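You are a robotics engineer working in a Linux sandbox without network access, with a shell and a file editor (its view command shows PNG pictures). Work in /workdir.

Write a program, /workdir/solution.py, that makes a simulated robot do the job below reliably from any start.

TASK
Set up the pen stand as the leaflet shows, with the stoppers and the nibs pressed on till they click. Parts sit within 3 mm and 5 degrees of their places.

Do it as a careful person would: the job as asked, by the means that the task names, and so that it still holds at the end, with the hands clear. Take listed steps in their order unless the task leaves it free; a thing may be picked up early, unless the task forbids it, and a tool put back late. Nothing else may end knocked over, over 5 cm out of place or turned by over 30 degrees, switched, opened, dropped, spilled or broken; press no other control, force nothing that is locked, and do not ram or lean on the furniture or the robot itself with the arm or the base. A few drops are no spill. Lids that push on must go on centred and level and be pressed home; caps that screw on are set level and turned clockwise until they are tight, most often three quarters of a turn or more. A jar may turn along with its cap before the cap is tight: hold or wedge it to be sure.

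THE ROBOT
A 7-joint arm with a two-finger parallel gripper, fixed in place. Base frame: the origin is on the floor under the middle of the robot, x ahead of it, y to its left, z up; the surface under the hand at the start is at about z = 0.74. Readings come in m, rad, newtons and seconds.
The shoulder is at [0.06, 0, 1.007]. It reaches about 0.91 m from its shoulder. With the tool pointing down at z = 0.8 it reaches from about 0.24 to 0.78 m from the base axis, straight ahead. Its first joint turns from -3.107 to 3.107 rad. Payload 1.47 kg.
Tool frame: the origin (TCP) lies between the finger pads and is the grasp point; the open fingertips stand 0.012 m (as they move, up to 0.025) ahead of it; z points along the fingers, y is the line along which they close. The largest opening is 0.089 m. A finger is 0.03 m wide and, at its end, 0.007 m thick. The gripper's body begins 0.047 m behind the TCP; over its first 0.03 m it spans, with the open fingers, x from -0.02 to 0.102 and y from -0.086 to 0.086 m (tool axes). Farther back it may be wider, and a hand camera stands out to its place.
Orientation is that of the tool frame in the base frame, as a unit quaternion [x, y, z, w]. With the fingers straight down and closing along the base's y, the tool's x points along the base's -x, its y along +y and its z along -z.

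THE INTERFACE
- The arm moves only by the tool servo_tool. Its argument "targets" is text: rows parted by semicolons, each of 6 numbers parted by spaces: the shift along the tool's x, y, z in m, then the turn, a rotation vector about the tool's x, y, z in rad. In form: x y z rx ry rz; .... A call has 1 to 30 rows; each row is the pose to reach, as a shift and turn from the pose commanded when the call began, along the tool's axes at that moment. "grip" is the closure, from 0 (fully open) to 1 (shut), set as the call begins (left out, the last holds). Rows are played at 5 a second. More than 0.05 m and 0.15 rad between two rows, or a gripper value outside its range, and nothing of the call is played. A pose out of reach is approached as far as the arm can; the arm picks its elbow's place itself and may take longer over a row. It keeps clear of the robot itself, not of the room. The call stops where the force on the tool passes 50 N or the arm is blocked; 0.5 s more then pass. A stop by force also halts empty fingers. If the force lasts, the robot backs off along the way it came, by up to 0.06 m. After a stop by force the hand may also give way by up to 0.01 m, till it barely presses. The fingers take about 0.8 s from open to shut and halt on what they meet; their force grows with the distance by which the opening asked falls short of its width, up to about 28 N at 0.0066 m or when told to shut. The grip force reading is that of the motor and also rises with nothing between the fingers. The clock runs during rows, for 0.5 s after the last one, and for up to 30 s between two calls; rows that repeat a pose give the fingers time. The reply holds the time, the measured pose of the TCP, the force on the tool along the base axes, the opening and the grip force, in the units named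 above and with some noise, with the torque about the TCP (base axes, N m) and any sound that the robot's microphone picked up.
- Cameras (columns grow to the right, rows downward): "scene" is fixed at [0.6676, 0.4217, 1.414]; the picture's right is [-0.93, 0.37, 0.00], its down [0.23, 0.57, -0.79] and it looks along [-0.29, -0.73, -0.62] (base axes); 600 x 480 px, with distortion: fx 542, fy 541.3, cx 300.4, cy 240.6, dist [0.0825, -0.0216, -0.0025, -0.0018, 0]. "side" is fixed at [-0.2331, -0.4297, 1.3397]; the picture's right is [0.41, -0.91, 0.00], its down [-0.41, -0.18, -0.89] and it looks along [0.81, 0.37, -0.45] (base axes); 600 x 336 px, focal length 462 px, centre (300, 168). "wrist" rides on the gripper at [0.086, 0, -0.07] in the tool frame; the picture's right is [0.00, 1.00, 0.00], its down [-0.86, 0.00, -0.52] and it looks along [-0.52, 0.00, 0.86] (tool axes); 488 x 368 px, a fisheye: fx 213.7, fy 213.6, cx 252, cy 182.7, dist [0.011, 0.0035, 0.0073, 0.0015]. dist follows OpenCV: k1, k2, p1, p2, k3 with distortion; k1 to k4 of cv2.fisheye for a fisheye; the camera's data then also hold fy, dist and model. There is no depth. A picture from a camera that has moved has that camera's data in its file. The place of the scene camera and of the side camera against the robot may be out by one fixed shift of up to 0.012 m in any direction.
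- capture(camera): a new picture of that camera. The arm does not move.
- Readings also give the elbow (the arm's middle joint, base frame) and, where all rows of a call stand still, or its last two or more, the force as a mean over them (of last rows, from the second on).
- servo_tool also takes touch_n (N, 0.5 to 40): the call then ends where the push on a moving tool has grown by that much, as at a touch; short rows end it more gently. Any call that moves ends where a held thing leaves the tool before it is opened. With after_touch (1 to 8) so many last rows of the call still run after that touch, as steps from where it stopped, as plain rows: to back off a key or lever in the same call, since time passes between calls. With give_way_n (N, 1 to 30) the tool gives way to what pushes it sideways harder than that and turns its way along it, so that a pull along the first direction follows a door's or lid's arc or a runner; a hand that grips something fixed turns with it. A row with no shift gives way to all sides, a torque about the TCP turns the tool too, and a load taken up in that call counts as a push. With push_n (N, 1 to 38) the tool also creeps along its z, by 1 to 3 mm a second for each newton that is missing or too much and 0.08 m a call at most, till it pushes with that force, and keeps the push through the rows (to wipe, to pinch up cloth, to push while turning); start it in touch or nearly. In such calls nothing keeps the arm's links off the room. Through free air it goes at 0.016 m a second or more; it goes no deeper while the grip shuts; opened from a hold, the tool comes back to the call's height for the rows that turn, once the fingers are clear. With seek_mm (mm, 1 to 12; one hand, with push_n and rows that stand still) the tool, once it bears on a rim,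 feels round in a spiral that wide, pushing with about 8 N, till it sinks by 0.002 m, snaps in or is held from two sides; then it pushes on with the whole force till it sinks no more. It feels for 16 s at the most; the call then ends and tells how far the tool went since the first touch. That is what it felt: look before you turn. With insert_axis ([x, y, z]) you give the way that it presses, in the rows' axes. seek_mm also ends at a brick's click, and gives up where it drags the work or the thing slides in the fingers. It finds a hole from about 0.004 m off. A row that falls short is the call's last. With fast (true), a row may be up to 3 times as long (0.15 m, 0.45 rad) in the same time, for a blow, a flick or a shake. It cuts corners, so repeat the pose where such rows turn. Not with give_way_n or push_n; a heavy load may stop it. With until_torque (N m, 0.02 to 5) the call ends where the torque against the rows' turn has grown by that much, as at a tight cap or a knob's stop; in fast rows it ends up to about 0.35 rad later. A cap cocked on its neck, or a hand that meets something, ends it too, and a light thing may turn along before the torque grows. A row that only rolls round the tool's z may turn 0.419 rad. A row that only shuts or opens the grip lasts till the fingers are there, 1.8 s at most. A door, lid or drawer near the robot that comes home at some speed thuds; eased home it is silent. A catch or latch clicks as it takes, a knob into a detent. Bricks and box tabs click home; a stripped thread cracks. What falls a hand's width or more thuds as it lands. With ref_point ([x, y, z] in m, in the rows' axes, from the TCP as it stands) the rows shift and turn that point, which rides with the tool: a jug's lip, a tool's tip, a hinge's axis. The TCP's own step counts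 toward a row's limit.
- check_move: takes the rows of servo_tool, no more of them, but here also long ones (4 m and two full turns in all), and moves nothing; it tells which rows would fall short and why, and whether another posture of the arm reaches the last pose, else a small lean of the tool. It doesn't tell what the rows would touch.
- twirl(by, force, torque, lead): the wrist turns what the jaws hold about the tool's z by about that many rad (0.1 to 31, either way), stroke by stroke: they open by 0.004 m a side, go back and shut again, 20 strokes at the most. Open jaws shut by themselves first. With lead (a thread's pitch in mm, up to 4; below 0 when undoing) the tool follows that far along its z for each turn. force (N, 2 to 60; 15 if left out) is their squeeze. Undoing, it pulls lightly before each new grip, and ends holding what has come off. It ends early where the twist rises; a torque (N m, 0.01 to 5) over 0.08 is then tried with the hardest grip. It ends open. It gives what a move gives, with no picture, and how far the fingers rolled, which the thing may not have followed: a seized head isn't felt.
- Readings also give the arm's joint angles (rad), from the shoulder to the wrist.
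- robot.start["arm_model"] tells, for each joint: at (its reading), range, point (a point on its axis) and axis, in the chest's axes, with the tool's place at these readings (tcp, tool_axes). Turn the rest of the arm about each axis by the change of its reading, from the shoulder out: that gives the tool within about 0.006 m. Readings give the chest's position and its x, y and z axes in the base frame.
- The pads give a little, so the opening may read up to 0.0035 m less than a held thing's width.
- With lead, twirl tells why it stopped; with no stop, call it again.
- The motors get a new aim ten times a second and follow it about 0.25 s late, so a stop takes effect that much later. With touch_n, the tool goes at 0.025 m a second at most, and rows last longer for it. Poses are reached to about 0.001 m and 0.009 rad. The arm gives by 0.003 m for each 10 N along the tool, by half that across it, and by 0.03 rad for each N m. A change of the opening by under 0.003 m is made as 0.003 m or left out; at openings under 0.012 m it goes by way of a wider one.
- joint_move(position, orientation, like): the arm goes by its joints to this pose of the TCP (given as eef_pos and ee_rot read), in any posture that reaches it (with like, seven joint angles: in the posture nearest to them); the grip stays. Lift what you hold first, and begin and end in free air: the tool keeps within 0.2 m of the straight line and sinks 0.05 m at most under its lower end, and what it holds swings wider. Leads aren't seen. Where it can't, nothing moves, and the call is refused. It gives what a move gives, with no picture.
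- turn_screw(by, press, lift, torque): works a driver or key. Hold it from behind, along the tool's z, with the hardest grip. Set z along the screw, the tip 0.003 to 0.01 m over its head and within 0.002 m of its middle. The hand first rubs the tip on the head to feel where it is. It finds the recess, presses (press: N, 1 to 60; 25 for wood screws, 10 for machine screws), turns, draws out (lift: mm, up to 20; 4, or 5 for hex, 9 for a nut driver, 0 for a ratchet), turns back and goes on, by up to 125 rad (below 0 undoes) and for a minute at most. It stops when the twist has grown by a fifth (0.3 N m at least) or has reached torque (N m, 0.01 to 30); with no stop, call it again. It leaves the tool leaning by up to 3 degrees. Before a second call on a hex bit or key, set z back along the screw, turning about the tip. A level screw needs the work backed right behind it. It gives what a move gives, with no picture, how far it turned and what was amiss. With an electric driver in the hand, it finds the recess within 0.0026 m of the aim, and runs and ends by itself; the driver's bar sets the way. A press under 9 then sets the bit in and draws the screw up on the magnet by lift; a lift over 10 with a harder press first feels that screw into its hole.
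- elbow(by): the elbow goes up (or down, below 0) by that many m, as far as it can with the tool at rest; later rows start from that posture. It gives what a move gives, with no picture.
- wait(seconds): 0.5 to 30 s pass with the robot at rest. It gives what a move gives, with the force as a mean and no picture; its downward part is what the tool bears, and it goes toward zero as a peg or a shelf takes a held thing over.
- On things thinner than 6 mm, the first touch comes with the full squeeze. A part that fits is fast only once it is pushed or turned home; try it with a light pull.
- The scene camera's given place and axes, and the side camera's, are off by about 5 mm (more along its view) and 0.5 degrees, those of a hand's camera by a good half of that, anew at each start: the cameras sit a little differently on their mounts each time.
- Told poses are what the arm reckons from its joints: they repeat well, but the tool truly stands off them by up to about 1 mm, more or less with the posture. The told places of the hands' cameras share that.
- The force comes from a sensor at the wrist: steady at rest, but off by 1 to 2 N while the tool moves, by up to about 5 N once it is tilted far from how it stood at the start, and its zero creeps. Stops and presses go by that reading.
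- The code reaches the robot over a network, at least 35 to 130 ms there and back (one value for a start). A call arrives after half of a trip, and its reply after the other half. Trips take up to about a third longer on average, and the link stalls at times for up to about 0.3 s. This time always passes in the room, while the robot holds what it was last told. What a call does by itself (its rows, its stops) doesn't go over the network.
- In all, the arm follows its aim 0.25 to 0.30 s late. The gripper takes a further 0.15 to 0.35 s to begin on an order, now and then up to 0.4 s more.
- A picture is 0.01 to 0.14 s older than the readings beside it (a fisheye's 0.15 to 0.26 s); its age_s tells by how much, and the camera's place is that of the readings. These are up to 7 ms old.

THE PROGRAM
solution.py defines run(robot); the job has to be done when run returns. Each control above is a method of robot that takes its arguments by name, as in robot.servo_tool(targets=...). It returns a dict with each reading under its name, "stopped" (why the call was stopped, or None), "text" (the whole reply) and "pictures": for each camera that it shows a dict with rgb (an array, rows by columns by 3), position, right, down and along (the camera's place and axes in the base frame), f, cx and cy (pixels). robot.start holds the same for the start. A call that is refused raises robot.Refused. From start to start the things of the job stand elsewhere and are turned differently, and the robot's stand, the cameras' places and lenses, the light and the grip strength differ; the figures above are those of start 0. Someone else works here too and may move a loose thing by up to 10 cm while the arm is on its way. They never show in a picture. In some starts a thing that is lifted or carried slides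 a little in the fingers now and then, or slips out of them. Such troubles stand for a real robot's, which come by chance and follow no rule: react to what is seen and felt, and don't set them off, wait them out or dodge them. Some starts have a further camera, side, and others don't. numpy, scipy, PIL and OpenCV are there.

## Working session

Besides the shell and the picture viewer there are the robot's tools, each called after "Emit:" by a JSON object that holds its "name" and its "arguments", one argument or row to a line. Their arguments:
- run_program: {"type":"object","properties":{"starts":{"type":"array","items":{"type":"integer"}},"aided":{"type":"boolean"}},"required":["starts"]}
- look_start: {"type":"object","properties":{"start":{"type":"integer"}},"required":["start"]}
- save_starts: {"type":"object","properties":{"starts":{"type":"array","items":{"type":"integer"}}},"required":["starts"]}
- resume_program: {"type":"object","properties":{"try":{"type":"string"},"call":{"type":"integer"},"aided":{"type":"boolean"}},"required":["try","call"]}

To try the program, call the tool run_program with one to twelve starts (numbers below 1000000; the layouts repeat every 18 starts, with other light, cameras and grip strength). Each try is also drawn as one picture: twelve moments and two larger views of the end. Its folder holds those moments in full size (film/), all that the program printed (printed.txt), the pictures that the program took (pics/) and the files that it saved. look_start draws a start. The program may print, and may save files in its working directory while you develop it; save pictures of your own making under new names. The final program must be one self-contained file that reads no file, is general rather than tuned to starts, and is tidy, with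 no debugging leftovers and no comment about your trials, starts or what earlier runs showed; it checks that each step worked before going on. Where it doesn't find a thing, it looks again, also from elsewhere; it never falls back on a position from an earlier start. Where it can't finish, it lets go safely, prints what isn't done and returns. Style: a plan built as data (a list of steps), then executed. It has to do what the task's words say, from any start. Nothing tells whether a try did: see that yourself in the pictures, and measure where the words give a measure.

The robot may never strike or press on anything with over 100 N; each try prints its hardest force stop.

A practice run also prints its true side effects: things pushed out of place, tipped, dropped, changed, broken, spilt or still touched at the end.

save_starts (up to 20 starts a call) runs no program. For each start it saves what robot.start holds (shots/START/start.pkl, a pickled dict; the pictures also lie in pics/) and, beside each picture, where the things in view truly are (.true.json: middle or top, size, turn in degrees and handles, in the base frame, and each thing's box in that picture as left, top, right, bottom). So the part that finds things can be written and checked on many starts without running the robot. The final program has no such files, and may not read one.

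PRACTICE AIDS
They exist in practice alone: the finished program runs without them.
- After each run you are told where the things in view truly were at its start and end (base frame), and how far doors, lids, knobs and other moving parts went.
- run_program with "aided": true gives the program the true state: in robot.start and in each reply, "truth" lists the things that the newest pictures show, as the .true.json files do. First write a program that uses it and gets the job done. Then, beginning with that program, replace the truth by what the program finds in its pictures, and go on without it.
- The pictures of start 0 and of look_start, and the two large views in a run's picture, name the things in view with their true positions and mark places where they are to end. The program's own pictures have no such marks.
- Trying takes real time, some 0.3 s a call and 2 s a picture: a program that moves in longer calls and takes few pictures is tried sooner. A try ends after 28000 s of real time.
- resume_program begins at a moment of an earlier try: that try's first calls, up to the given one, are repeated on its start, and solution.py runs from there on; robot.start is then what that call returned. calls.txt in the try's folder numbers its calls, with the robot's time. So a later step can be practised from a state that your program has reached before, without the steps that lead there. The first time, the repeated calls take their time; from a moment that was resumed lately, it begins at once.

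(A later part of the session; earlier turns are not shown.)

```bash
cd /workdir; cat src/10_shapes.py src/20_view.py
```

```text
"""Set up the pen stand: inkwells, stoppers, pen holders and nibs, in the leaflet's order.

Everything is found by fitting solid models of the parts to the wrist camera's
pictures. Grasps and paths are chosen against the same models. The plan is the
list PLAN at the end of this file; run() works through it and checks each step.
"""
from collections import Counter, namedtuple
from functools import cached_property, lru_cache

import cv2
import numpy as np
from scipy.ndimage import gaussian_filter, map_coordinates
from scipy.spatial.transform import Rotation

MM = 0.001
DEG = np.pi / 180
X, Y, Z = np.eye(3)
TABLE_Z = 0.74
GREEN, LEATHER, WOOD, SLATE, GREY, BRASS, WHITE, RED, BLACK, HAND, PAPER = range(11)


# ------------------------------------------------------------------ geometry

def unit(v):
    return np.asarray(v) / (norm(v)[..., None] + 1e-12)


def norm(v):
    return np.sqrt(dot(v, v))


def dot(a, b):
    return np.einsum('...i,...i', a, b)


def square_to(v, axis):
    return v - axis * dot(v, axis)[..., None]


def turn(vector):
    return Rotation.from_rotvec(vector).as_matrix()


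def turn_of(matrix):
    return Rotation.from_matrix(matrix).as_rotvec()


def angle(a, b):
    return np.arccos(np.clip(dot(unit(a), unit(b)), -1, 1))


def between(a, b):
    """The least turn from direction a to direction b."""
    return unit(np.cross(a, b)) * angle(a, b)


def heading(v):
    return np.arctan2(v[1], v[0])


def wrap(a):
    return (a + np.pi) % (2 * np.pi) - np.pi


def grid(*axes):
    return np.stack(np.meshgrid(*axes, indexing='ij'), -1).reshape(-1, len(axes))


def ring_of(count):
    a = (np.arange(count) + 0.5) * 2 * np.pi / count
    return np.stack([np.cos(a), np.sin(a), 0 * a], 1)


class Pose:
    """A place p and axes R; calling it maps points out of its frame."""

    def __init__(self, p=(0, 0, 0), R=np.eye(3)):
        self.p, self.R = np.array(p, float), np.array(R, float)

    def __call__(self, points):
        return np.asarray(points) @ self.R.T + self.p

    def __matmul__(self, other):
        return Pose(self(other.p), self.R @ other.R)

    def local(self, points):
        return (points - self.p) @ self.R

    def inverse(self):
        return Pose(-self.p @ self.R, self.R.T)

    def shifted(self, by):
        return Pose(self.p + by, self.R)

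    @property
    def axis(self):
        return self.R[:, 2]

    @property
    def tilt(self):
        return angle(self.axis, Z)


def slab(origin, rays, low, high):
    """Where rays enter and leave a box."""
    step = 1 / np.where(np.abs(rays) < 1e-9, 1e-9, rays)
    a, b = (low - origin) * step, (high - origin) * step
    return np.maximum(np.minimum(a, b).max(1), 0), np.maximum(a, b).min(1)


class Box:
    """A box between two corners, with the round holes (x, y, radius, height of the floor) of its top face, all in mm."""

    def __init__(self, low, high, stuff, holes=(), frame=Pose(), sharp='top sides'):
        self.low, self.high = np.array(low) * MM, np.array(high) * MM
        self.stuff, self.frame, self.holes = stuff, frame, np.array(holes) * MM
        size = self.high - self.low
        lines = []
        for k, (i, j) in enumerate(((1, 2), (0, 2), (0, 1))):
            count = int(np.clip(size[k] / (3 * MM), 3, 40))
            for a in (self.low, self.high):
                for b in (self.low, self.high):
                    if ('sides' if k == 2 else 'top' if b is self.high else 'foot') in sharp:
                        points = np.zeros((count, 3))
                        points[:, k] = self.low[k] + size[k] * np.linspace(0.06, 0.94, count)
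                        points[:, i], points[:, j] = a[i], b[j]
                        lines.append((points, np.tile(np.eye(3)[k], (count, 1))))
        for x, y, radius, _ in holes:
            ring = ring_of(int(16 + 2 * radius))
            lines.append(((ring * radius + (x, y, high[2])) * MM, np.cross(Z, ring)))
        self.lines = lines

    def distance(self, points):
        d = np.maximum(self.low - points, points - self.high)
        d = norm(np.maximum(d, 0)) + np.minimum(d.max(-1), 0)
        for x, y, radius, floor in self.holes:
            d = np.maximum(d, np.minimum(radius - norm(points[..., :2] - (x, y)), points[..., 2] - floor))
        return d

    def hit(self, origin, rays, shrink=0.0):
        enter, leave = slab(origin, rays, self.low + shrink, self.high - shrink)
        unlit = (self.stuff == SLATE) & (origin[2] + enter * rays[:, 2] < self.high[2] - shrink - 1e-5)
        return np.where(enter < leave, enter, np.inf), np.where(unlit, GREY, self.stuff)

    def outline(self, eye):
        return self.lines

    def skin(self, spacing):
        points = grid(*(np.linspace(a, b, int(np.ceil((b - a) / spacing)) + 1) for a, b in zip(self.low, self.high)))
        return self.frame(points[self.distance(points) > -1e-6])


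class Lathe:
    """A turned solid. Its profile lists (radius mm, height mm, stuff from there on, sharp)."""
    CELL, MARGIN = 0.2 * MM, 16 * MM

    def __init__(self, profile, frame=Pose()):
        self.frame = frame
        self.rz = np.array([row[:2] for row in profile]) * MM
        (_, bottom), (radius, top) = self.rz.min(0), self.rz.max(0)
        self.low, self.high = np.array([-radius, -radius, bottom]), np.array([radius, radius, top])
        r, z = np.meshgrid(np.arange(0, radius + self.MARGIN, self.CELL),
                           np.arange(bottom - self.MARGIN, top + self.MARGIN, self.CELL), indexing='ij')
        grid = np.stack([r, z], -1)
        gaps, inside = [], np.zeros(r.shape, bool)
        for a, b in zip(self.rz[:-1], self.rz[1:]):
            along = np.clip((grid - a) @ (b - a) / ((b - a) @ (b - a)), 0, 1)
            gaps.append(norm(grid - a - along[..., None] * (b - a)))
            if a[1] != b[1]:
                inside ^= ((a[1] > z) != (b[1] > z)) & (r < a[0] + (z - a[1]) * (b[0] - a[0]) / (b[1] - a[1]))
        self.field = np.min(gaps, 0) * np.where(inside, -1, 1)
        self.stuffs = np.array([row[2] for row in profile])[np.argmin(gaps, 0)]
        self.lines = []
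        for r, z, _, sharp in profile:
            if sharp:
                ring = ring_of(int(16 + 2 * r))
                self.lines.append(((ring * r + Z * z) * MM, np.cross(Z, ring)))

    def cells(self, points):
        i = np.hypot(points[..., 0], points[..., 1]) / self.CELL
        j = (points[..., 2] - self.low[2] + self.MARGIN) / self.CELL
        ci, cj = np.minimum(i, self.field.shape[0] - 1), np.clip(j, 0, self.field.shape[1] - 1)
        return ((ci + 0.5).astype(int), (cj + 0.5).astype(int)), np.hypot(i - ci, j - cj) * self.CELL

    def distance(self, points):
        cell, beyond = self.cells(points)
        d = self.field[cell]
        return np.where(beyond > 0, np.hypot(d, beyond), d)

    def hit(self, origin, rays, shrink=0.0):
        depth, stuff = np.full(len(rays), np.inf), np.zeros(len(rays), int)
        enter, leave = slab(origin, rays, self.low, self.high)
        k = np.flatnonzero(enter < leave)
        if len(k):
            t = enter[k, None] + (leave - enter)[k, None] * np.linspace(0, 1, 40)
            points = origin + t[..., None] * rays[k, None]
            solid = self.distance(points) < -shrink
            rows, first = np.arange(len(k)), solid.argmax(1)
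            depth[k] = np.where(solid.any(1), t[rows, first], np.inf)
            stuff[k] = self.stuffs[self.cells(points[rows, first])[0]]
        return depth, stuff

    def outline(self, eye):
        lines = list(self.lines)
        reach, bearing = np.hypot(eye[0], eye[1]) + 1e-9, heading(eye)
        for a, b in zip(self.rz[:-1], self.rz[1:]):
            dr, dz = b - a
            if dz < 1.9 * MM:
                continue
            cosine = (a[0] + dr * (eye[2] - a[1]) / dz) / reach
            if abs(cosine) < 0.97:
                count = max(2, int(dz / (1.6 * MM)))
                rz = a + (b - a) * ((np.arange(count) + 0.5) / count)[:, None]
                for side in (-1, 1):
                    phi = bearing + side * np.arccos(cosine)
                    out = np.array([np.cos(phi), np.sin(phi), 0])
                    lines.append((rz[:, :1] * out + rz[:, 1:] * Z, np.tile(unit(dr * out + dz * Z), (count, 1))))
        return lines

    def skin(self, spacing):
        rz = np.vstack([np.linspace(a, b, int(norm(b - a) / spacing) + 1, endpoint=False)
                        for a, b in zip(self.rz[:-1], self.rz[1:])])
        return np.vstack([ring_of(1 + int(2 * np.pi * r / spacing)) * r + z * Z for r, z in rz])


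class NibTube(Lathe):
    """A tube whose upper part is cut away to a point on its -y side."""
    RADIUS, SHOULDER, LENGTH = 3.8 * MM, 20 * MM, 38 * MM

    def __init__(self):
        r, top = self.RADIUS / MM, self.LENGTH / MM
        super().__init__([(0, 0, BRASS, 0), (r, 0, BRASS, 1), (r, top, BRASS, 0), (0, top, BRASS, 0)])
        z = np.linspace(self.SHOULDER + 0.2 * MM, self.LENGTH - 0.3 * MM, 18)
        for side in (-1, 1):
            points = np.stack([side * np.sqrt(self.RADIUS ** 2 - self.cut(z) ** 2), self.cut(z), z], 1)
            self.lines.append((points, unit(np.gradient(points, axis=0))))

    def cut(self, z):
        return self.RADIUS * (2 * ((self.LENGTH - np.clip(z, 0, self.LENGTH)) / (self.LENGTH - self.SHOULDER)) ** 2 - 1)

    def distance(self, points):
        return np.maximum(super().distance(points), 0.8 * (points[..., 1] - self.cut(points[..., 2])))

    def outline(self, eye):
        return [(p[self.distance(p) < 0.3 * MM], t[self.distance(p) < 0.3 * MM]) for p, t in super().outline(eye)]


class Thing:
    """Some solids at a pose."""

    def __init__(self, kind, pose, solids=None):
        self.kind, self.pose = kind, pose
        self.solids = solids or MODELS[kind]

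    @property
    def middle(self):
        return self.pose(self.solids[0].frame((self.solids[0].low + self.solids[0].high) / 2))

    @property
    def standing(self):
        return abs(self.pose.axis[2]) > np.cos(30 * DEG)

    @property
    def radius(self):
        """That of a ball about the middle which holds the thing."""
        return norm(self.solids[0].high - self.solids[0].low) / 2 + 0.02 * (len(self.solids) > 1)

    def distance(self, points):
        return np.min([s.distance((self.pose @ s.frame).local(points)) for s in self.solids], 0)

    def outline(self, eye):
        """Points on the edges that show from the eye, with the edges' directions."""
        points, tangents = [], []
        for solid in self.solids:
            frame = self.pose @ solid.frame
            for p, t in solid.outline(frame.local(eye)):
                points.append(frame(p))
                tangents.append(t @ frame.R.T)
        return np.vstack(points), np.vstack(tangents)


def cast(things, eye, rays, shrink=0.0):
    """The depth and the stuff that each ray meets first; the table lies under everything."""
    depth = (TABLE_Z - shrink - eye[2]) / np.minimum(rays[:, 2], -1e-3)
    stuff = np.full(len(rays), GREEN)
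    for thing in things:
        for solid in thing.solids:
            frame = thing.pose @ solid.frame
            d, s = solid.hit(frame.local(eye), rays @ frame.R, shrink)
            nearer = d < depth
            depth, stuff = np.where(nearer, d, depth), np.where(nearer, s, stuff)
    return depth, stuff


# -------------------------------------------------------------------- models

WELLS = [(-30, -16), (30, -16)]
SOCKETS = [(-64, 30), (64, 30)]
RACK = {'nib': [(0, -75, 30), (0, -25, 30)], 'black holder': [(0, 25, 6)], 'red holder': [(0, 75, 6)]}
WELL_FLOOR, SLATE_TOP, BLOCK_TOP = 10, 24, 30
SOCKET = [(0, 24, BRASS, 0), (10.9, 24, BRASS, 1), (10.9, 25.8, BRASS, 0), (8.1, 28, BRASS, 0), (8.1, 53, BRASS, 0),
          (9.7, 57, BRASS, 0), (9.7, 58, BRASS, 1), (7.7, 58, BRASS, 1), (5.2, 50, BRASS, 0), (5.2, 26, BRASS, 0),
          (0, 26, BRASS, 0)]
LEAFLET_LEAN = 30 * DEG


def holder(stuff):
    return [Lathe([(0, 0, stuff, 0), (4.4, 0, stuff, 1), (4.4, 30, stuff, 0), (5.6, 80, stuff, 0), (5.3, 104.2, BRASS, 0),
                   (6, 104.3, BRASS, 1), (6, 120.6, BRASS, 1), (2.7, 120.6, BRASS, 0), (2.7, 128.4, BRASS, 1),
                   (2, 129, BRASS, 0), (0, 129, BRASS, 0)])]


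MODELS = {
    'board': [Box((-193.9, -128.9, 0), (193.9, 128.9, 9.9), WOOD, sharp='top'),
              Box((-186.9, -121.9, 0), (186.9, 121.9, 10), LEATHER, sharp='top')],
    'base': [Box((-85, -55, 0), (85, 55, 6), GREY, sharp=''),
             Box((-82, -52, 0), (82, 52, SLATE_TOP), SLATE, [(x, y, 17.4, WELL_FLOOR) for x, y in WELLS], sharp='top')]
            + [Lathe(SOCKET, Pose((x * MM, y * MM, 0))) for x, y in SOCKETS],
    'block': [Box((-22.1, -98, 0), (22.1, 98, BLOCK_TOP), WOOD)],
    'leaflet': [Box((-212, 0, 0), (212, 3, 306), PAPER, frame=Pose(R=turn(-LEAFLET_LEAN * X)), sharp='top sides foot')],
    'inkwell': [Lathe([(0, 0, WHITE, 0), (15.7, 0, WHITE, 0), (16.9, 1.2, WHITE, 1), (16.9, 15, WHITE, 0),
                       (21, 17.4, WHITE, 1), (21, 21.7, WHITE, 1), (21, 25.5, WHITE, 1), (20.9, 28, WHITE, 0),
                       (20, 32.2, WHITE, 1), (18, 33, WHITE, 0), (10.3, 33, WHITE, 0), (9.6, 32.8, GREY, 1),
                       (9.6, 5, GREY, 0), (0, 5, GREY, 0)])],
    'stopper': [Lathe([(0, 0, WOOD, 0), (9, 0, WOOD, 1), (9.8, 1.2, WOOD, 0), (9.8, 7, BRASS, 0), (14.6, 7, BRASS, 1),
                       (14.6, 10.2, BRASS, 1), (4.8, 12, BRASS, 0), (4.8, 15, BRASS, 0), (7.4, 17.2, BRASS, 1),
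                       (7.4, 26.4, BRASS, 1), (4, 27.8, BRASS, 0), (0, 28, BRASS, 0)])],
    'black holder': holder(BLACK),
    'red holder': holder(RED),
    'nib': [NibTube()],
}

FULL_GAP = 0.0889
PAD = 16


def tip_of(gap):
    """How far the fingertips stand ahead of the TCP; they swing on an arc."""
    return np.sqrt(0.055 ** 2 - (0.0355 - (FULL_GAP - gap) / 2) ** 2) - 0.030


def fingers(gap, grow=0):
    """The boxes of both fingers and their links, in the tool frame."""
    y, z = gap / 2 / MM, tip_of(gap) / MM
    boxes = []
    for low, high in (((-PAD, y, z - 45), (PAD, y + 7, z)), ((-9, y + 7, z - 45), (9, y + 13.5, z - 9)),
                      ((-PAD, y, z - 62), (PAD, y + 20, z - 40)), ((-9, y, z - 95), (9, y + 42, z - 55))):
        for side in (0, np.pi):
            boxes.append(Box(np.array(low) - grow, np.array(high) + grow, HAND, frame=Pose(R=turn(side * Z)), sharp=''))
    return boxes


PALM = [Box((-23, -52, -110), (23, 52, -47), HAND, sharp=''), Box((-36, -50, -190), (36, 50, -110), HAND, sharp='')]
FITTINGS = [Box((-56, -19, -120), (-23, 19, -82), HAND, sharp=''),
            Box((-14, -13, -26), (14, 13, 0), HAND, frame=Pose((0.086, 0, -0.074), turn(-31 * DEG * Y)), sharp=''),
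            Box((-60, -7, -22), (-14, 7, -10), HAND, frame=Pose((0.086, 0, -0.074), turn(-31 * DEG * Y)), sharp='')]


# -------------------------------------------------------------------- pictures

# The shades of each stuff: log red/green, log blue/green and log brightness, then their spreads.
SHADES = {
    GREEN: [(-0.26, -0.25, 4.4, 0.10, 0.08, 0.35), (-0.16, -0.16, 5.0, 0.05, 0.05, 0.22)],
    LEATHER: [(0.71, -0.57, 3.7, 0.07, 0.16, 0.30), (0.57, -0.31, 4.3, 0.05, 0.06, 0.18), (0.48, -0.21, 4.6, 0.05, 0.05, 0.18)],
    WOOD: [(0.42, -1.12, 3.8, 0.04, 0.20, 0.27), (0.34, -0.69, 4.5, 0.04, 0.10, 0.18), (0.27, -0.40, 4.9, 0.04, 0.08, 0.20)],
    SLATE: [(0.00, -0.03, 4.0, 0.08, 0.09, 0.28), (-0.03, 0.00, 4.6, 0.04, 0.05, 0.28)],
    GREY: [(0.03, -0.08, 3.4, 0.18, 0.15, 0.50), (-0.03, 0.00, 4.6, 0.04, 0.05, 0.28)],
    BRASS: [(0.34, -1.65, 3.6, 0.08, 0.28, 0.33), (0.25, -1.05, 4.3, 0.05, 0.18, 0.27), (0.20, -0.70, 4.8, 0.05, 0.12, 0.26),
            (0.13, -0.40, 5.2, 0.05, 0.12, 0.18)],
    WHITE: [(0.15, -0.22, 4.3, 0.12, 0.11, 0.35), (0.04, -0.07, 5.2, 0.05, 0.06, 0.25), (0.01, -0.03, 5.5, 0.04, 0.05, 0.20)],
    RED: [(1.30, -1.22, 3.4, 0.12, 0.20, 0.25), (1.05, -0.85, 4.0, 0.14, 0.25, 0.30)],
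    BLACK: [(0.42, -0.58, 2.65, 0.16, 0.28, 0.22), (0.15, -0.20, 3.3, 0.15, 0.20, 0.30)],
    HAND: [(0.11, -0.45, 3.1, 0.15, 0.28, 0.53)],
    PAPER: [(0.10, -0.16, 4.8, 0.05, 0.07, 0.30), (0.05, -0.08, 5.3, 0.04, 0.05, 0.22)],
}


def tones(rgb):
    logs = np.log(cv2.GaussianBlur(rgb, (0, 0), 0.7) + 6)
    return np.stack([logs[..., 0] - logs[..., 1], logs[..., 2] - logs[..., 1], logs.mean(-1)], -1)


def likelihoods(tone):
    """The log likelihood of each stuff for each of these tones."""
    return np.stack([np.max([-4.5 * np.log1p((((tone - shade[:3]) / shade[3:]) ** 2).sum(-1) / 6) - np.log(shade[3:]).sum()
                             for shade in np.float32(SHADES[stuff])], 0) for stuff in sorted(SHADES)], -1)


class Camera:
    """What is learnt about the wrist camera: how it sits on its mount, and its colour cast."""

    def __init__(self):
        self.mount, self.tint = Pose(), np.zeros(3, np.float32)

    def balance(self, views):
        """Take the colour cast from the table top and the board's leather."""
        tone = np.vstack([tones(view.rgb)[::4, ::4].reshape(-1, 3) for view in views])
        offs = [tone - SHADES[stuff][-1][:3] for stuff in (GREEN, LEATHER)]
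        bins = [np.linspace(-0.31, 0.31, 32)] * 2 + [np.linspace(-0.85, 0.85, 18)]
        votes = np.prod([gaussian_filter(np.histogramdd(off, bins)[0], 1.5) for off in offs], 0)
        tint = [edges[k:k + 2].mean() for edges, k in zip(bins, np.unravel_index(votes.argmax(), votes.shape))]
        near = [off[norm((off - tint) / (0.05, 0.05, 0.3)) < 2] for off in offs]
        if min(map(len, near)) > 50:
            self.tint = np.mean([np.median(off, 0) for off in near], 0).astype(np.float32)


class View:
    """One picture of the wrist camera."""

    def __init__(self, picture, told, camera, tool, gap):
        self.rgb = picture['rgb'].astype(np.float32)
        self.focal = np.array([picture['f'], picture.get('fy', picture['f'])])
        self.centre = np.array([picture['cx'], picture['cy']])
        self.dist = np.array(picture['dist'], float)
        self.told, self.camera = told, camera
        self.hand = Thing('hand', tool, fingers(gap, grow=2) + PALM)
        self.size = np.array(self.rgb.shape[1::-1])

    @property
    def pose(self):
        return self.told @ self.camera.mount

    @cached_property
    def matches(self):
        """How well each pixel suits each stuff, from 0 to 1."""
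        logs = likelihoods(tones(self.rgb) - self.camera.tint)
        return np.clip(1 + (logs - np.maximum(logs.max(-1, keepdims=True), 1)) / 6, 0, 1)

    @cached_property
    def clear(self):
        """The pixels that show the room, not the hand or the lens's rim."""
        pixels = np.stack(np.meshgrid(*(np.arange(1.5, n, 4) for n in self.size)), -1)
        free = cast([self.hand], self.pose.p, self.rays(pixels).reshape(-1, 3))[1].reshape(pixels.shape[:2]) != HAND
        free = cv2.erode((free & self.inside(pixels, 0)).astype(np.uint8), np.ones((3, 3)), borderValue=0)
        return cv2.resize(free, tuple(self.size), interpolation=cv2.INTER_NEAREST) > 0

    def cells(self, points):
        """The rows and columns at which the points show."""
        q = np.clip(self.project(points) + 0.5, 0, self.size - 1).astype(int)
        return q[..., 1], q[..., 0]

    def bend(self, theta):
        return theta * np.polyval([*self.dist[::-1], 1], theta ** 2)

    def project(self, points):
        q = self.pose.local(points)
        r = np.hypot(q[..., 0], q[..., 1]) + 1e-12
        return q[..., :2] * (self.bend(np.arctan2(r, q[..., 2])) / r)[..., None] * self.focal + self.centre

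    def rays(self, pixels):
        q = (pixels - self.centre) / self.focal
        r = norm(q) + 1e-12
        table = np.linspace(0, 1.6, 400)
        theta = np.interp(r, self.bend(table), table)
        return np.concatenate([q * (np.sin(theta) / r)[..., None], np.cos(theta)[..., None]], -1) @ self.pose.R.T

    def inside(self, pixels, margin=5):
        return (((pixels > margin) & (pixels < self.size - margin)).all(-1)
                & (norm(pixels - self.centre) < 0.485 * self.size[0] - margin))

    def sample(self, image, pixels):
        q = pixels.astype(np.float32)
        return cv2.remap(image, q[..., 0], q[..., 1], cv2.INTER_CUBIC, borderMode=cv2.BORDER_REPLICATE)

    def visible_edges(self, thing, others):
        """The thing's edge points that nothing hides, with their directions."""
        eye = self.pose.p
        points, tangents = thing.outline(eye)
        keep = self.inside(self.project(points)) & (norm(np.cross(unit(points - eye), tangents)) > 0.2)
        points, tangents = points[keep], tangents[keep]
        depth, _ = cast([thing, self.hand, *others], eye, unit(points - eye), shrink=0.25 * MM)
        keep = depth > norm(points - eye) - 0.8 * MM
        return points[keep], tangents[keep]

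    def find_edges(self, points, tangents, reach):
        """For each point: the picture's normal, the offset of the real edge along it and its strength."""
        pixels = self.project(points)
        along = unit(self.project(points + tangents * 0.2 * MM) - pixels)
        normal = np.stack([-along[:, 1], along[:, 0]], 1)
        steps = np.arange(-reach - 1, reach + 1.01, 0.5)
        line = pixels[:, None] + steps[:, None] * normal[:, None]
        colours = sum(self.sample(self.rgb, line + s * along[:, None]) for s in (-1, 0, 1)) / 3
        slope = norm(colours[:, 2:] - colours[:, :-2]) / np.sqrt(colours[:, 1:-1].mean(-1).clip(0) + 15)
        peak = (slope[:, 1:-1] >= slope[:, 2:]) & (slope[:, 1:-1] > slope[:, :-2])
        merit = peak * np.sqrt(slope[:, 1:-1]) * np.exp(-(steps[2:-2] / reach) ** 2)
        rows, k = np.arange(len(points)), merit.argmax(1) + 1
        a, b, c = slope[rows, k - 1], slope[rows, k], slope[rows, k + 1]
        offset = steps[k + 1] + 0.25 * np.clip((c - a) / (2 * b - a - c + 1e-9), -1, 1)
        return normal, offset, np.where(merit.max(1) > 0, b, 0)


def fit(views, things, sigmas, others=(), reaches=(4, 3, 2, 1.5, 1.5), mount_sigma=None):
    """Move the things (and, with mount_sigma, the camera) till their edges meet those of the pictures.

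    sigmas holds for each thing how far it may be off: six figures (shift, turn)
    and the axes that they refer to. Returns each thing's share of edges found.
    """
    n = 6 * len(things) + 6
    prior, moved = np.zeros((n, n)), np.zeros(n)
    for k, (sigma, axes) in enumerate([*sigmas, (mount_sigma or [1e-7] * 6, np.eye(3))]):
        frame = np.kron(np.eye(2), axes)
        prior[6 * k:6 * k + 6, 6 * k:6 * k + 6] = frame @ np.diag(np.array(sigma, float) ** -2) @ frame.T
    for reach in reaches:
        rows, offsets, weights, owners = [np.zeros((0, n))], [np.zeros(0)], [np.zeros(0)], [np.zeros(0)]
        for view in views:
            camera = view.pose
            for k, thing in enumerate(things):
                points, tangents = view.visible_edges(thing, [t for t in (*things, *others) if t is not thing])
                if len(points) < 4:
                    continue
                normal, offset, strength = view.find_edges(points, tangents, reach)
                pixels = view.project(points)
                g = np.stack([np.sum((view.project(points + 1e-5 * e) - pixels) * normal, 1) for e in np.eye(3)], 1) / 1e-5
                row = np.zeros((len(points), n))
                row[:, 6 * k:6 * k + 6] = np.hstack([g, np.cross(points - thing.pose.p, g)])
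                row[:, -6:] = -np.hstack([g @ camera.R, np.cross(points - camera.p, g) @ camera.R])
                rows.append(row)
                offsets.append(offset)
                weights.append(np.clip(strength / 1.5, 0, 1) ** 2)
                owners.append(np.full(len(points), k))
        rows, offsets, weights, owners = np.vstack(rows), *map(np.concatenate, (offsets, weights, owners))
        step = np.zeros(n)
        for scale in (1.0, 0.6, 0.4, 0.3, 0.3):
            w = weights / (1 + ((offsets - rows @ step) / (scale * reach)) ** 2) ** 2
            step = np.linalg.solve(rows.T @ (rows * w[:, None]) + prior, rows.T @ (w * offsets) - prior @ moved)
        moved += step
        for k, thing in enumerate(things):
            thing.pose = Pose(thing.pose.p + step[6 * k:6 * k + 3], turn(step[6 * k + 3:6 * k + 6]) @ thing.pose.R)
        if mount_sigma:
            views[0].camera.mount = views[0].camera.mount @ Pose(step[-6:-3], turn(step[-3:]))
    found = (np.abs(offsets - rows @ step) < 0.7) & (weights > 0.15)
    return [found[owners == k].sum() / max(np.sum(owners == k), 12) for k in range(len(things))]
```

```bash
cd /workdir; cat src/25_find.py src/27_scene.py
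```

```text
# -------------------------------------------------------------- finding things

STOCK = {'inkwell': 2, 'stopper': 2, 'black holder': 1, 'red holder': 1, 'nib': 2}
REST_TILTS = {'inkwell': (0, 76, 90, 180), 'stopper': (0, 51, 113, 180), 'black holder': (89,), 'red holder': (89,),
              'nib': (90,)}
# How a part that falls on a hole or a peg may lodge there: its tilt, and how far its foot is ahead and raised (mm).
LODGINGS = {'inkwell': ((14, -1, 5), (28, -3, 9.5)), 'stopper': ((0, 4, 7), (0, 9, 7), (18, -2, 5), (38, -8, 9)),
            'black holder': ((2, 0, 0), (4, 0, 0)), 'red holder': ((2, 0, 0), (4, 0, 0)), 'nib': ((9, 0, 0.5), (18, 0, 1))}
TELLTALE = {'inkwell': WHITE, 'stopper': BRASS, 'black holder': BLACK, 'red holder': RED, 'nib': BRASS}
# The contrasts with what lies behind it at which a part begins to show and at which it shows plainly.
CONTRASTS = {'inkwell': (0, 0.35), 'stopper': (0, 0.35), 'black holder': (-0.3, 0.1), 'red holder': (-0.1, 0.2), 'nib': (0, 0.2)}
WORKSPACE = np.array([(0.22, -0.42), (1.0, 0.66)])
SURE = 0.34
# How well a thing's colours suit its pixels, how much better than what lies behind it,
# how much these pixels stand out from those round them, and how many they are.
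Colours = namedtuple('Colours', 'suits contrast novelty pixels')
HALF_TURN = Pose(R=turn(np.pi * Z))
LONG_REACHES, SHORT_REACHES = (5, 3, 2, 1.5), (3, 2, 1.5, 1.5)
FLAT = ([0.01, 0.01, 1e-5, 1e-4, 1e-4, 0.1], np.eye(3))
NEARLY_FLAT = ([0.01, 0.01, 3e-4, 2e-3, 2e-3, 0.1], np.eye(3))
COCKED = ([3 * MM, 3 * MM, 1 * MM, 0.02, 0.02, 1e-4], np.eye(3))
NUDGES = [Pose(side * way * far, turn(yaw * DEG * Z)) for far, yaw in ((10 * MM, 0), (15 * MM, 3), (15 * MM, -3))
          for way in (X, Y) for side in (-1, 1)]


def floor_at(points, things):
    """The height of the flat top under each point."""
    height = np.full(points.shape[:-1], TABLE_Z)
    for thing in things:
        if thing.kind in ('board', 'base', 'block'):
            box, local = thing.solids[thing.kind == 'base'], thing.pose.local(points)
            over = (np.abs(local[..., :2]) < box.high[:2]).all(-1)
            height = np.where(over, np.maximum(height, thing.pose.p[2] + box.high[2]), height)
    return height


def resting(kind, middle, tilt, bearing, floor):
    """A part at rest with its middle over a point, its top leaning by tilt towards the bearing."""
    part = Thing(kind, Pose(R=turn(bearing * Z) @ turn(tilt * Y) @ turn(90 * DEG * Z)))
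    radii, heights = part.solids[0].rz.T
    lowest = np.min(heights * np.cos(tilt) - radii * abs(np.sin(tilt)))
    part.pose = Pose([*(middle[:2] - part.middle[:2]), floor - lowest], part.pose.R)
    return part


def leeway(part):
    """How far a part at rest may be from where it is thought to be, as fit() takes it."""
    if 5 * DEG < part.pose.tilt < 42 * DEG:
        return COCKED
    if part.standing:
        return [3 * MM, 3 * MM, 2e-4, 2e-3, 2e-3, 0.05 if part.kind == 'nib' else 1e-4], np.eye(3)
    across = unit(np.cross(Z, part.pose.axis))
    height, tip = (0.05 * MM, 1e-3) if part.kind in RACK else (1 * MM, 0.03)
    return [3 * MM, 3 * MM, height, 1e-3, tip, 0.1], np.stack([np.cross(across, Z), across, Z], 1)


def seat_leeway(part):
    """A pen holder has play in its socket, and a nib rides on it."""
    shift, lean = {'nib': (1, 0.02), 'black holder': (0.5, 0.02), 'red holder': (0.5, 0.02)}.get(part.kind, (1, 2e-3))
    return [shift * MM, shift * MM, 2e-4, lean, lean, 0.05 if part.kind == 'nib' else 1e-4], np.eye(3)


def nudges_of(part):
    """Small moves, in its own frame, from which to fit a part anew."""
    if part.standing:
        return [Pose(way * 2.5 * MM) for way in ring_of(4)]
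    middle, up = part.pose.local(part.middle), Z @ part.pose.R
    across = unit(np.cross(up, Z))
    if 'holder' in part.kind:
        return [Pose((along * Z + aside * across) * MM) for along in (0, -3, 3) for aside in (0, -2.5, 2.5)][1:]
    if part.kind == 'nib':
        shifts, turns = (0, -4, 4), [turn(swing * DEG * up) @ spin for swing in (0, 180) for spin in SPINS[::18]]
    else:
        shifts, turns = (0, -2.5, 2.5, -5, 5), [turn(tip * DEG * across) for tip in (0, -14, 14)]
    return [Pose(middle + along * MM * Z, R) @ Pose(-middle) for along in shifts for R in turns][1:]


def search_face(views, kind, places, height):
    """The best of the places (x, y, yaw) for a thing that shows a large face of one stuff."""
    box = MODELS[kind][kind in ('board', 'base')]
    span = box.high - box.low
    shares = grid(np.linspace(0, 1, 6), np.linspace(0, 1, 6))
    rim = shares[(np.abs(shares - 0.5) == 0.5).any(1)]
    across = [0, 2] if kind == 'leaflet' else [0, 1]
    probes = np.tile(box.high, (len(shares) + len(rim), 1))
    probes[:, across] = box.low[across] + np.vstack([8 * MM + shares * (span[across] - 16 * MM),
                                                     -10 * MM + rim * (span[across] + 20 * MM)])
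    probes = box.frame(probes) + height * Z
    weights = np.r_[np.full(len(shares), 1 / len(shares)), np.full(len(rim), -1 / len(rim))]
    grounds = [stuff for stuff in (GREEN, LEATHER) if stuff != box.stuff]
    maps = [(view.matches[..., box.stuff] - view.matches[..., grounds].max(-1)) * view.clear for view in views]

    def merit(places):
        c, s = np.cos(places[:, 2:]), np.sin(places[:, 2:])
        points = np.stack([places[:, :1] + c * probes[:, 0] - s * probes[:, 1],
                           places[:, 1:2] + s * probes[:, 0] + c * probes[:, 1], 0 * c + probes[:, 2]], -1)
        return sum(image[view.cells(points)] for view, image in zip(views, maps)) @ weights / len(views)

    merits = merit(places)
    places = np.array([places[np.argmax(merits - 9 * (places[:, 2] != yaw))] for yaw in np.unique(places[:, 2])])
    for step, keep in ((10 * MM, 12), (5 * MM, 4), (2.5 * MM, 2)):
        best = places[np.argsort(-merit(places))[:keep]]
        places = (best[:, None] + grid(*[np.arange(-2, 3)] * 3) * (step, step, 6 * step)).reshape(-1, 3)
    merits = merit(places)
    x, y, yaw = places[merits.argmax()]
    return Thing(kind, Pose((x, y, height), turn(yaw * Z))) if merits.max() > 0.25 else None


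def refit(thing, views, others, sigma, nudges, reaches=LONG_REACHES, enough=0.8, margin=0.03):
    """Fit the thing from its pose and from nudged ones, and keep the best. Returns the share of edges found."""
    start, best, first = thing.pose, (-1, thing.pose), -1
    for nudge in (Pose(), *nudges):
        thing.pose = start @ nudge
        share = fit(views, [thing], [sigma], [t for t in others if t is not thing], reaches)[0]
        if share > max(best[0], first + margin):
            best = share, thing.pose
        first = share if first < 0 else first
        if share > enough:
            break
    share, thing.pose = best
    return share


class Patch:
    """The pixels round a ball in one view, with how much better each stuff suits them than what lies behind."""

    def __init__(self, view, middle, radius, others, across=36):
        self.view, self.eye = view, view.pose.p
        reach = view.focal[0] * 1.15 * radius / max(norm(middle - self.eye), 1.5 * radius)
        self.step = max(1, int(2 * reach / across))
        offsets = np.arange(-int(reach / self.step) - 1, int(reach / self.step) + 2) * self.step
        self.width = len(offsets)
        pixels = np.round(view.project(middle)).astype(int) + grid(offsets, offsets)
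        self.rays = view.rays(pixels)
        self.depth, behind = cast([*others, view.hand], self.eye, self.rays)
        columns, rows = np.clip(pixels, 0, view.size - 1).T
        self.open = view.inside(pixels, 2)
        self.rgb, self.matches = view.rgb[rows, columns].reshape(self.width, -1, 3), view.matches[rows, columns]
        before = np.where(behind == PAPER, 0.85, self.matches[np.arange(len(pixels)), behind])
        self.gains = (self.matches - before[:, None]) * self.open[:, None]

    def cover(self, thing):
        """The pixels that the thing would fill, and with what."""
        depth, stuff = cast([thing], self.eye, self.rays)
        k = np.flatnonzero((stuff != GREEN) & (depth < self.depth + 1 * MM) & self.open)
        return k, stuff[k]

    def novelty(self, k):
        """For these pixels: how much they differ from their surroundings, from 0 to 1."""
        mask = np.isin(np.arange(self.width ** 2), k).reshape(self.width, -1).astype(np.uint8)
        mask = cv2.dilate(mask, np.ones((3, 3)), iterations=1 + (self.step == 1))
        filled = cv2.inpaint(self.rgb.astype(np.uint8), mask, 2, cv2.INPAINT_TELEA).astype(np.float32)
        return np.clip(norm((tones(filled) - tones(self.rgb)) / (0.1, 0.2, 0.3)).ravel()[k] - 0.5, 0, 1)

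    def slid(self, thing, shifts):
        """The gain in pixels for the thing moved by each of the shifts."""
        k, stuff = self.cover(thing)
        moves = np.round((self.view.project(thing.middle + shifts) - self.view.project(thing.middle)) / self.step).astype(int)
        i, j = (np.clip(a + b[:, None], 0, self.width - 1) for a, b in zip(np.divmod(k, self.width), moves.T))
        return self.gains[i * self.width + j, stuff].sum(1) * self.step ** 2


def colour_check(thing, views, others):
    """What the pixels that the thing would fill say about it."""
    total, count = np.zeros(3), 0
    for view in views:
        if view.inside(view.project(thing.middle), -20):
            patch = Patch(view, thing.middle, 1.1 * thing.radius, [t for t in others if t is not thing], 60)
            k, stuff = patch.cover(thing)
            total += np.sum([patch.matches[k, stuff], patch.gains[k, stuff], patch.novelty(k)], 1) * patch.step ** 2
            count += len(k) * patch.step ** 2
    return Colours(*total / max(count, 1), count)


def table_top(views):
    """The outline of the table's top, as far as it shows."""
    points = grid(*(np.arange(a - 0.1, b + 0.1, 0.01) for a, b in WORKSPACE.T), [TABLE_Z])
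    votes = np.array([(view.matches[..., GREEN][view.cells(points)] > 0.9, view.clear[view.cells(points)]) for view in views])
    green = (votes[:, 0] & votes[:, 1]).sum(0) > 0.6 * votes[:, 1].sum(0)
    green = cv2.morphologyEx(green.reshape(len(np.unique(points[:, 0])), -1).astype(np.uint8), cv2.MORPH_OPEN, np.ones((3, 3)))
    return cv2.convexHull(points[green.ravel() > 0, :2].astype(np.float32))


def within(outline, points):
    """How far the points lie inside a convex outline."""
    corners = outline.reshape(-1, 2)
    inward = unit(np.roll(corners, -1, 0) - corners) @ [(0, 1), (-1, 0)]
    return (points[:, :2] @ inward.T - dot(corners, inward)).min(1)


def peaks(points, level, apart, count):
    """The points of the highest levels, each some way from the others."""
    order, found = np.argsort(-level)[:np.sum(level > 0.03)], []
    while len(order) and len(found) < count:
        found.append(points[order[0]])
        order = order[norm(points[order] - found[-1]) > apart]
    return np.reshape(found, (-1, 3))


def spots(views, kind, things, table, count):
    """Places where the pictures show a part's colour and the known things don't account for it."""
    radius = MODELS[kind][0].high[0]
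    cell = min(radius / 2, 4 * MM)
    board = next(t for t in things if t.kind == 'board')
    axes = [np.arange(max(a, c - 0.4), min(b, c + 0.4), cell) for (a, b), c in zip(WORKSPACE.T, board.pose.p)]
    points = grid(*axes, [TABLE_Z])
    points[:, 2] = floor_at(points, things) + 0.85 * radius
    possible = within(table, points) > 0
    weights = np.where(np.abs((np.abs(board.pose.local(points)) - board.solids[0].high)[:, :2].max(1)) < 7 * MM, 0.3, 1)
    for leaflet in (t for t in things if t.kind == 'leaflet'):
        possible &= (np.abs(leaflet.pose.local(points)[:, :2] - (0, 0.2)) > (0.22, 0.2)).any(1)
    gain, seen = np.zeros(len(points)), np.zeros(len(points))
    for view in views:
        cells = view.cells(points)
        matches, clear = view.matches[cells], view.clear[cells]
        k = np.flatnonzero(possible & clear & (matches[:, TELLTALE[kind]] > 0.5))
        lines = points[k] - view.pose.p
        depth, behind = cast(things, view.pose.p, unit(lines))
        known = np.where(behind == PAPER, 0.9, np.maximum(matches[k, behind], matches[k, WOOD]))
        gain[k] += np.maximum(matches[k, TELLTALE[kind]] - known, 0) * (depth > norm(lines))
        seen += clear
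    level = gaussian_filter((weights * gain / (seen + 0.5)).reshape(len(axes[0]), -1), max(radius / 2, 4 * MM) / cell).ravel()
    return peaks(points, level, 25 * MM, count)


def apartness(part, others):
    """1 for a part that lies clear of the fixtures, down to 0 for one that would be sunk in one of them."""
    skin = part.pose(part.solids[0].skin(3 * MM))
    sunk = np.any([t.distance(skin) < -2 * MM for t in others if t.kind in ('board', 'base', 'block')], 0)
    return np.clip(1.2 - 6 * sunk.mean(), 0, 1)


def nearest_views(views, point):
    return sorted((view for view in views if view.clear[view.cells(point)]), key=lambda view: norm(view.pose.p - point))[:4]


def part_guesses(views, kind, things, table, count):
    """For each spot, the poses at rest that suit the pictures best; the things may grow in number between the spots."""
    shifts = grid(*[np.linspace(-10, 10, 11) * MM] * 2, [0])
    for spot in spots(views, kind, things, table, count):
        patches = [Patch(view, spot, Thing(kind, Pose()).radius + 10 * MM, things, 48) for view in nearest_views(views, spot)]
        rivals = []
        for floor in np.unique(floor_at(spot + ring_of(8) * 15 * MM, things)):
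            borne = (floor_at((spot + shifts)[:, None] + ring_of(4) * 3 * MM, things) == floor).any(1)
            for tilt in REST_TILTS[kind]:
                guesses = []
                for bearing in np.arange(0, 360, 15 if tilt % 180 else 360):
                    part = resting(kind, spot, tilt * DEG, bearing * DEG, floor)
                    gains = borne * sum(patch.slid(part, shifts) for patch in patches)
                    guesses.append((gains.max(), Thing(kind, part.pose.shifted(shifts[gains.argmax()]))))
                guesses.sort(key=lambda guess: -guess[0])
                rivals += guesses[:1] + [g for g in guesses if angle(g[1].pose.axis, guesses[0][1].pose.axis) > 0.8][:1]
        rivals.sort(key=lambda rival: -rival[0])
        yield [part for gain, part in rivals[:8] if gain >= 0.6 * rivals[0][0]] or [rivals[0][1]]


def surprises(view, things, table):
    """For each pixel on the table: the depth of what is known there, and how much better each stuff suits it than that."""
    pixels = np.stack(np.meshgrid(*(np.arange(0.5, n, 2) for n in view.size)), -1)
    rays = view.rays(pixels).reshape(-1, 3)
    depth, behind = cast(things, view.pose.p, rays)
    depth[within(table, view.pose.p + depth[:, None] * rays) < 0] = 0
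    depth, behind = (image.reshape(pixels.shape[:2]).repeat(2, 0).repeat(2, 1)[:view.size[1], :view.size[0]]
                     for image in (depth, behind))
    known = np.take_along_axis(view.matches, behind[..., None], -1)
    return depth, view.matches - np.where(behind[..., None] == PAPER, 0.85, known)


def rod_guesses(views, kind, things, table, count):
    """Poses for a pen holder that lies or leans anywhere: lines through the places where the pictures agree on its colours."""
    cell, board = 4 * MM, next(t for t in things if t.kind == 'board')
    axes = [*(c + np.arange(-0.36, 0.36, cell) for c in board.pose.p[:2]), TABLE_Z + np.arange(4 * MM, 0.165, cell)]
    points, shape = grid(*axes).astype(np.float32), tuple(map(len, axes))
    votes, seen = np.zeros((2, len(points))), np.zeros(len(points))
    for view in views:
        depth, gains = surprises(view, things, table)
        cells = view.cells(points)
        shown = view.clear[cells] & (depth[cells] > norm(points - view.pose.p))
        votes += [cv2.morphologyEx(gains[..., stuff].clip(0), cv2.MORPH_CLOSE, np.ones((4, 4)))[cells] * shown
                  for stuff in (TELLTALE[kind], BRASS)]
        seen += shown
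    levels = [gaussian_filter(level, 0.7) - gaussian_filter(level, (3, 3, 0))
              for level in (votes * (seen > 2) / (seen + 1.5)).reshape(2, *shape)]
    shafts, ferrules = (peaks(points, level.ravel(), 5 * MM, most) for level, most in zip(levels, (300, 60)))
    lines = (ferrules[:, None] - shafts).reshape(-1, 3)
    apt = np.abs(norm(lines) - 0.07) < 0.04
    ways, starts = unit(lines[apt]), ferrules.repeat(len(shafts), 0)[apt]
    steps = np.arange(-32, 7) * cell
    where = np.moveaxis((starts[:, None] + steps[:, None] * ways[:, None] - points[0]) / cell, -1, 0)
    shaft, ferrule = (map_coordinates(level, where, order=1).cumsum(1) for level in levels)
    merits = (shaft[:, 26:-5] - shaft[:, :-31]).clip(0) * (0.2 + ferrule[:, 31:] - ferrule[:, 26:-5])
    feet, merits = starts + (steps[merits.argmax(1), None] + cell / 2) * ways, merits.max(1)
    merits[np.minimum(feet, feet + 0.125 * ways)[:, 2] < TABLE_Z] = 0
    for _ in range(count):
        if len(merits) and merits.max() > 0.1:
            k = merits.argmax()
            merits[(norm(feet - feet[k]) < 25 * MM) & (ways @ ways[k] > 0.95)] = 0
            rod = Thing(kind, Pose(feet[k], turn(between(Z, ways[k]))))
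            nudges = [Pose(2.5 * MM * way) for way in ring_of(4)]
            refit(rod, nearest_views(views, rod.middle), things, ([3 * MM] * 3 + [0.05] * 3, np.eye(3)), nudges, SHORT_REACHES)
            yield [sunk(rod, things)]


def sunk(rod, things):
    """The pen holder as it comes to rest on the flat tops, where that is about as it is seen."""
    heights, radii = np.arange(0, 121, 2) * MM, rod.solids[0].rz[1:7]
    poses = [Pose(rod.middle, turn(tip * DEG * unit(np.cross(Z, rod.pose.axis)))) @ rod.pose.shifted(-rod.middle)
             for tip in np.arange(-7, 7.1, 0.25)]
    spines = np.array([pose(heights[:, None] * Z) for pose in poses])
    lifts = (floor_at(spines, things) - spines[..., 2] + np.sin(rod.pose.tilt) * np.interp(heights, *radii.T[::-1])).max(1)
    k = lifts.argmin()
    return Thing(rod.kind, poses[k].shifted(lifts[k] * Z)) if 0 < k < len(poses) - 1 and abs(lifts[k]) < 4 * MM else rod


def make_out(rivals, views, others):
    """How sure it is that one of these guesses at a part is right, and that part, fitted to the pictures."""
    views = nearest_views(views, rivals[0].middle)
    if len(views) < 2:
        return 0, None
    part = likeliest(rivals, views, others)

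    def plainness():
        colours = colour_check(part, views, others)
        return apartness(part, others) * np.sqrt(colours.suits) * np.interp(colours.contrast, CONTRASTS[part.kind], (0, 1))

    return (confirm(part, views, others) * plainness(), part) if plainness() > 0.1 else (0, None)


def likeliest(rivals, views, others):
    """Fit rival guesses at one part; returns the one that accounts for most in the pictures."""
    def merit(part):
        edges = fit(views, [part], [leeway(part)], others, SHORT_REACHES)[0]
        colours = colour_check(part, views, others)
        return colours.contrast * colours.pixels * edges * apartness(part, others)

    return max(rivals, key=merit)


def confirm(part, views, others, seated=False, nudges=()):
    """Fit a part where it is expected; returns how sure it is that the part is there, from 0 to 1."""
    others = [thing for thing in others if thing is not part]
    sigma, nudges = (seat_leeway(part), nudges) if seated else (leeway(part), nudges_of(part))
    if part.kind == 'nib' and not part.standing:
        part.pose, nudges = likeliest([Thing('nib', part.pose @ n) for n in (Pose(), *nudges)], views, others).pose, ()
    edges = refit(part, views, others, sigma, nudges, SHORT_REACHES)
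    colours = colour_check(part, views, others)
    return edges * np.sqrt(colours.suits) * colours.novelty * np.clip(1 + seated * colours.contrast, 0, 1)


def confirm_lodged(part, views, others, seated=False, nudges=()):
    """Like confirm(), for a part in a hole or on a peg; one that has fallen there may be cocked."""
    others, place = [thing for thing in others if thing is not part], part.pose
    sure = confirm(part, views, others, seated, nudges)
    if sure > 0.55 or sure < 0.1 and colour_check(part, views, others).contrast < 0.1:
        return sure
    rival = Thing(part.kind, place)
    leans = [Pose((ahead * way + raised * Z) * MM, turn(tilt * DEG * np.cross(Z, way)))
             for tilt, ahead, raised in LODGINGS[part.kind] for way in ring_of(10)]
    refit(rival, nearest_views(views, part.middle), others, COCKED, leans, SHORT_REACHES)
    rival_sure = confirm(rival, views, others)
    if rival_sure < sure + 0.08 or norm((rival.middle - place.p)[:2]) > 14 * MM:
        return sure
    part.pose = rival.pose
    return rival_sure


def follow_slide(part, view, others, pads, swings):
    """Fit a held part, which may have slid down between the pads or swung about them; says if it shows well enough."""
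    down, pivot, hinge = -Z @ part.pose.R, part.pose.local(pads.p), pads.R[:, 1] @ part.pose.R
    moves = [(by, 0) for by in (2.5, 5, 7.5, 10)] + [(by, tip) for by in (0, 4) for tip in (8, -8, 16, -16) if swings]
    nudges = [Pose(pivot + by * MM * down, turn(tip * DEG * hinge)) @ Pose(-pivot) for by, tip in moves]
    across = unit(np.cross(pads.R[:, 1], Z))
    sigma = [0.25 * MM, 0.25 * MM, 1 * MM, 0.002, 0.02 if swings else 0.002, 0.002]
    axes = np.stack([across, np.cross(Z, across), Z], 1)
    return refit(part, [view], others, (sigma, axes), nudges, SHORT_REACHES, enough=0.75, margin=0.15) > 0.4


class Trouble(Exception):
    """Something did not go as planned."""


def find_board(views):
    places = grid(*(np.arange(a, b, 0.025) for a, b in WORKSPACE.T), np.arange(0, 180, 15) * DEG)
    return search_face(views, 'board', places, TABLE_Z)


def find_fixtures(views):
    """The board, the base, the block and the leaflet. Fitting them also shows how the camera sits on its mount."""
    board = find_board(views)
    if not board:
        raise Trouble('the board is not in sight')
    level = TABLE_Z + 10 * MM
    offsets = np.arange(-0.3, 0.3, 0.02)
    places = grid(board.pose.p[0] + offsets, board.pose.p[1] + offsets, np.arange(0, 180, 15) * DEG)
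    base, block = (search_face(views, kind, places, level) for kind in ('base', 'block'))
    if not (base and block):
        raise Trouble('the base or the block is not in sight')
    base = max((base, Thing('base', base.pose @ HALF_TURN)), key=lambda t: colour_check(t, views, [board, block]).suits)
    fit(views, [board, base], [FLAT, FLAT], [block], (8, 5, 3, 2), mount_sigma=[4 * MM] * 3 + [0.008] * 3)
    refit(block, views, [board, base], FLAT, NUDGES)
    shares = fit(views, [board, base, block], [FLAT, NEARLY_FLAT, FLAT], (), (2, 1.5, 1.5),
                 mount_sigma=[2 * MM] * 3 + [0.004] * 3)
    if shares[1] < 0.5:
        raise Trouble('the base is not seen clearly')
    yaw, back, aside = grid(np.arange(0, 360, 10) * DEG, np.arange(0.16, 0.45, 0.03), np.arange(-0.2, 0.21, 0.04)).T
    places = np.stack([board.pose.p[0] - np.sin(yaw) * back + np.cos(yaw) * aside,
                       board.pose.p[1] + np.cos(yaw) * back + np.sin(yaw) * aside, yaw], 1)
    leaflet = search_face(views, 'leaflet', places, TABLE_Z)
    if leaflet:
        refit(leaflet, views, [board, base, block], FLAT, NUDGES, enough=0.95)
    return [thing for thing in (board, base, block, leaflet) if thing]


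class Scene:
    """What is where: all things but the one in the hand, and which of them sit in the plan's places."""

    def __init__(self, plan, views, in_hand=None, refuted=()):
        self.views, self.things, self.refuted = views, find_fixtures(views), refuted
        self.table = table_top(views)
        self.placed = {'base': self.get('base')}
        found = []
        for step in plan:
            if step.on in self.placed:
                part = Thing(step.kind, self.seat(step))
                riders = [Thing(s.kind, part.pose @ Pose(np.array(s.at) * MM)) for s in plan if s.on == step.name]
                facings = [Pose(R=R) for R in SPINS[9::9] if step.kind == 'nib']
                sure = confirm_lodged(part, views, self.things + riders, True, facings) * self.trust(part)
                if sure > 0.27 and self.is_home(part, step):
                    self.place(part, step)
                elif sure > SURE:
                    found.append((sure, part))
        wanted = {kind: count - sum(t.kind == kind for t in self.things) - (kind == in_hand) for kind, count in STOCK.items()}
        found += self.racked(wanted)
        self.things += [part for _, part in found]
        self.complete = all([self.find_loose(kind, wanted[kind], [f for f in found if f[1].kind == kind]) for kind in STOCK])

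    def get(self, kind):
        return next(thing for thing in self.things if thing.kind == kind)

    def without(self, *things):
        return [thing for thing in self.things if thing not in things]

    def loose(self, *kinds):
        return [thing for thing in self.things if thing.kind in kinds and thing not in self.placed.values()]

    def seat(self, step):
        return Pose(self.placed[step.on].pose(np.array(step.at) * MM), self.placed['base'].pose.R)

    def blockers(self, step):
        """The loose parts that are in the way at the step's place."""
        skin = self.seat(step)(MODELS[step.kind][0].skin(4 * MM))
        return [part for part in self.loose(*STOCK) if part.distance(skin).min() < 4 * MM]

    def is_home(self, part, step):
        seat = self.seat(step)
        return norm(part.pose.p - seat.p) < 3 * MM and angle(part.pose.axis, seat.axis) < 5 * DEG

    def place(self, part, step):
        self.things.append(part)
        self.placed[step.name] = part

    def trust(self, part):
        """Less than 1 where a close look has already failed to find a part."""
        return 0.85 ** sum(norm(place - part.middle) < 20 * MM for place in self.refuted)

    def racked(self, wanted):
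        """The parts on the block, each with how sure that is; they also tell which way round the block stands."""
        block, choices = self.get('block'), []
        for pose in (block.pose, block.pose @ HALF_TURN):
            parts = [Thing(kind, pose @ Pose(np.array(place) * MM)) for kind in RACK if wanted[kind] for place in RACK[kind]]
            found = [(confirm_lodged(part, self.views, self.things + parts) * self.trust(part), part) for part in parts]
            choices.append([(sure, part) for sure, part in found if sure > 0.3])
        return max(choices, key=lambda found: sum(sure for sure, _ in found))

    def find_loose(self, kind, count, found):
        """Keep the likeliest `count` parts of a kind, looking beyond those found if need be; says if all are there."""
        guesses = rod_guesses if 'holder' in kind else part_guesses
        for rivals in guesses(self.views, kind, self.things, self.table, count + 4) if len(found) < count else ():
            sure, part = make_out(rivals, self.views, self.things)
            sure = sure and sure * self.trust(part)
            if sure > 0.32 and count == 1:
                found.append((sure, part))
            elif sure > 0.32 and all(norm(part.middle - other.middle) > 1.5 * part.solids[0].high[0] for _, other in found):
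                found.append((sure, part))
                self.things.append(part)
            if sum(sure > 0.55 for sure, _ in found) >= count:
                break
        parts = [part for _, part in sorted(found, key=lambda entry: -entry[0])]
        self.things = self.without(*parts) + parts[:count]
        return len(found) >= count
```

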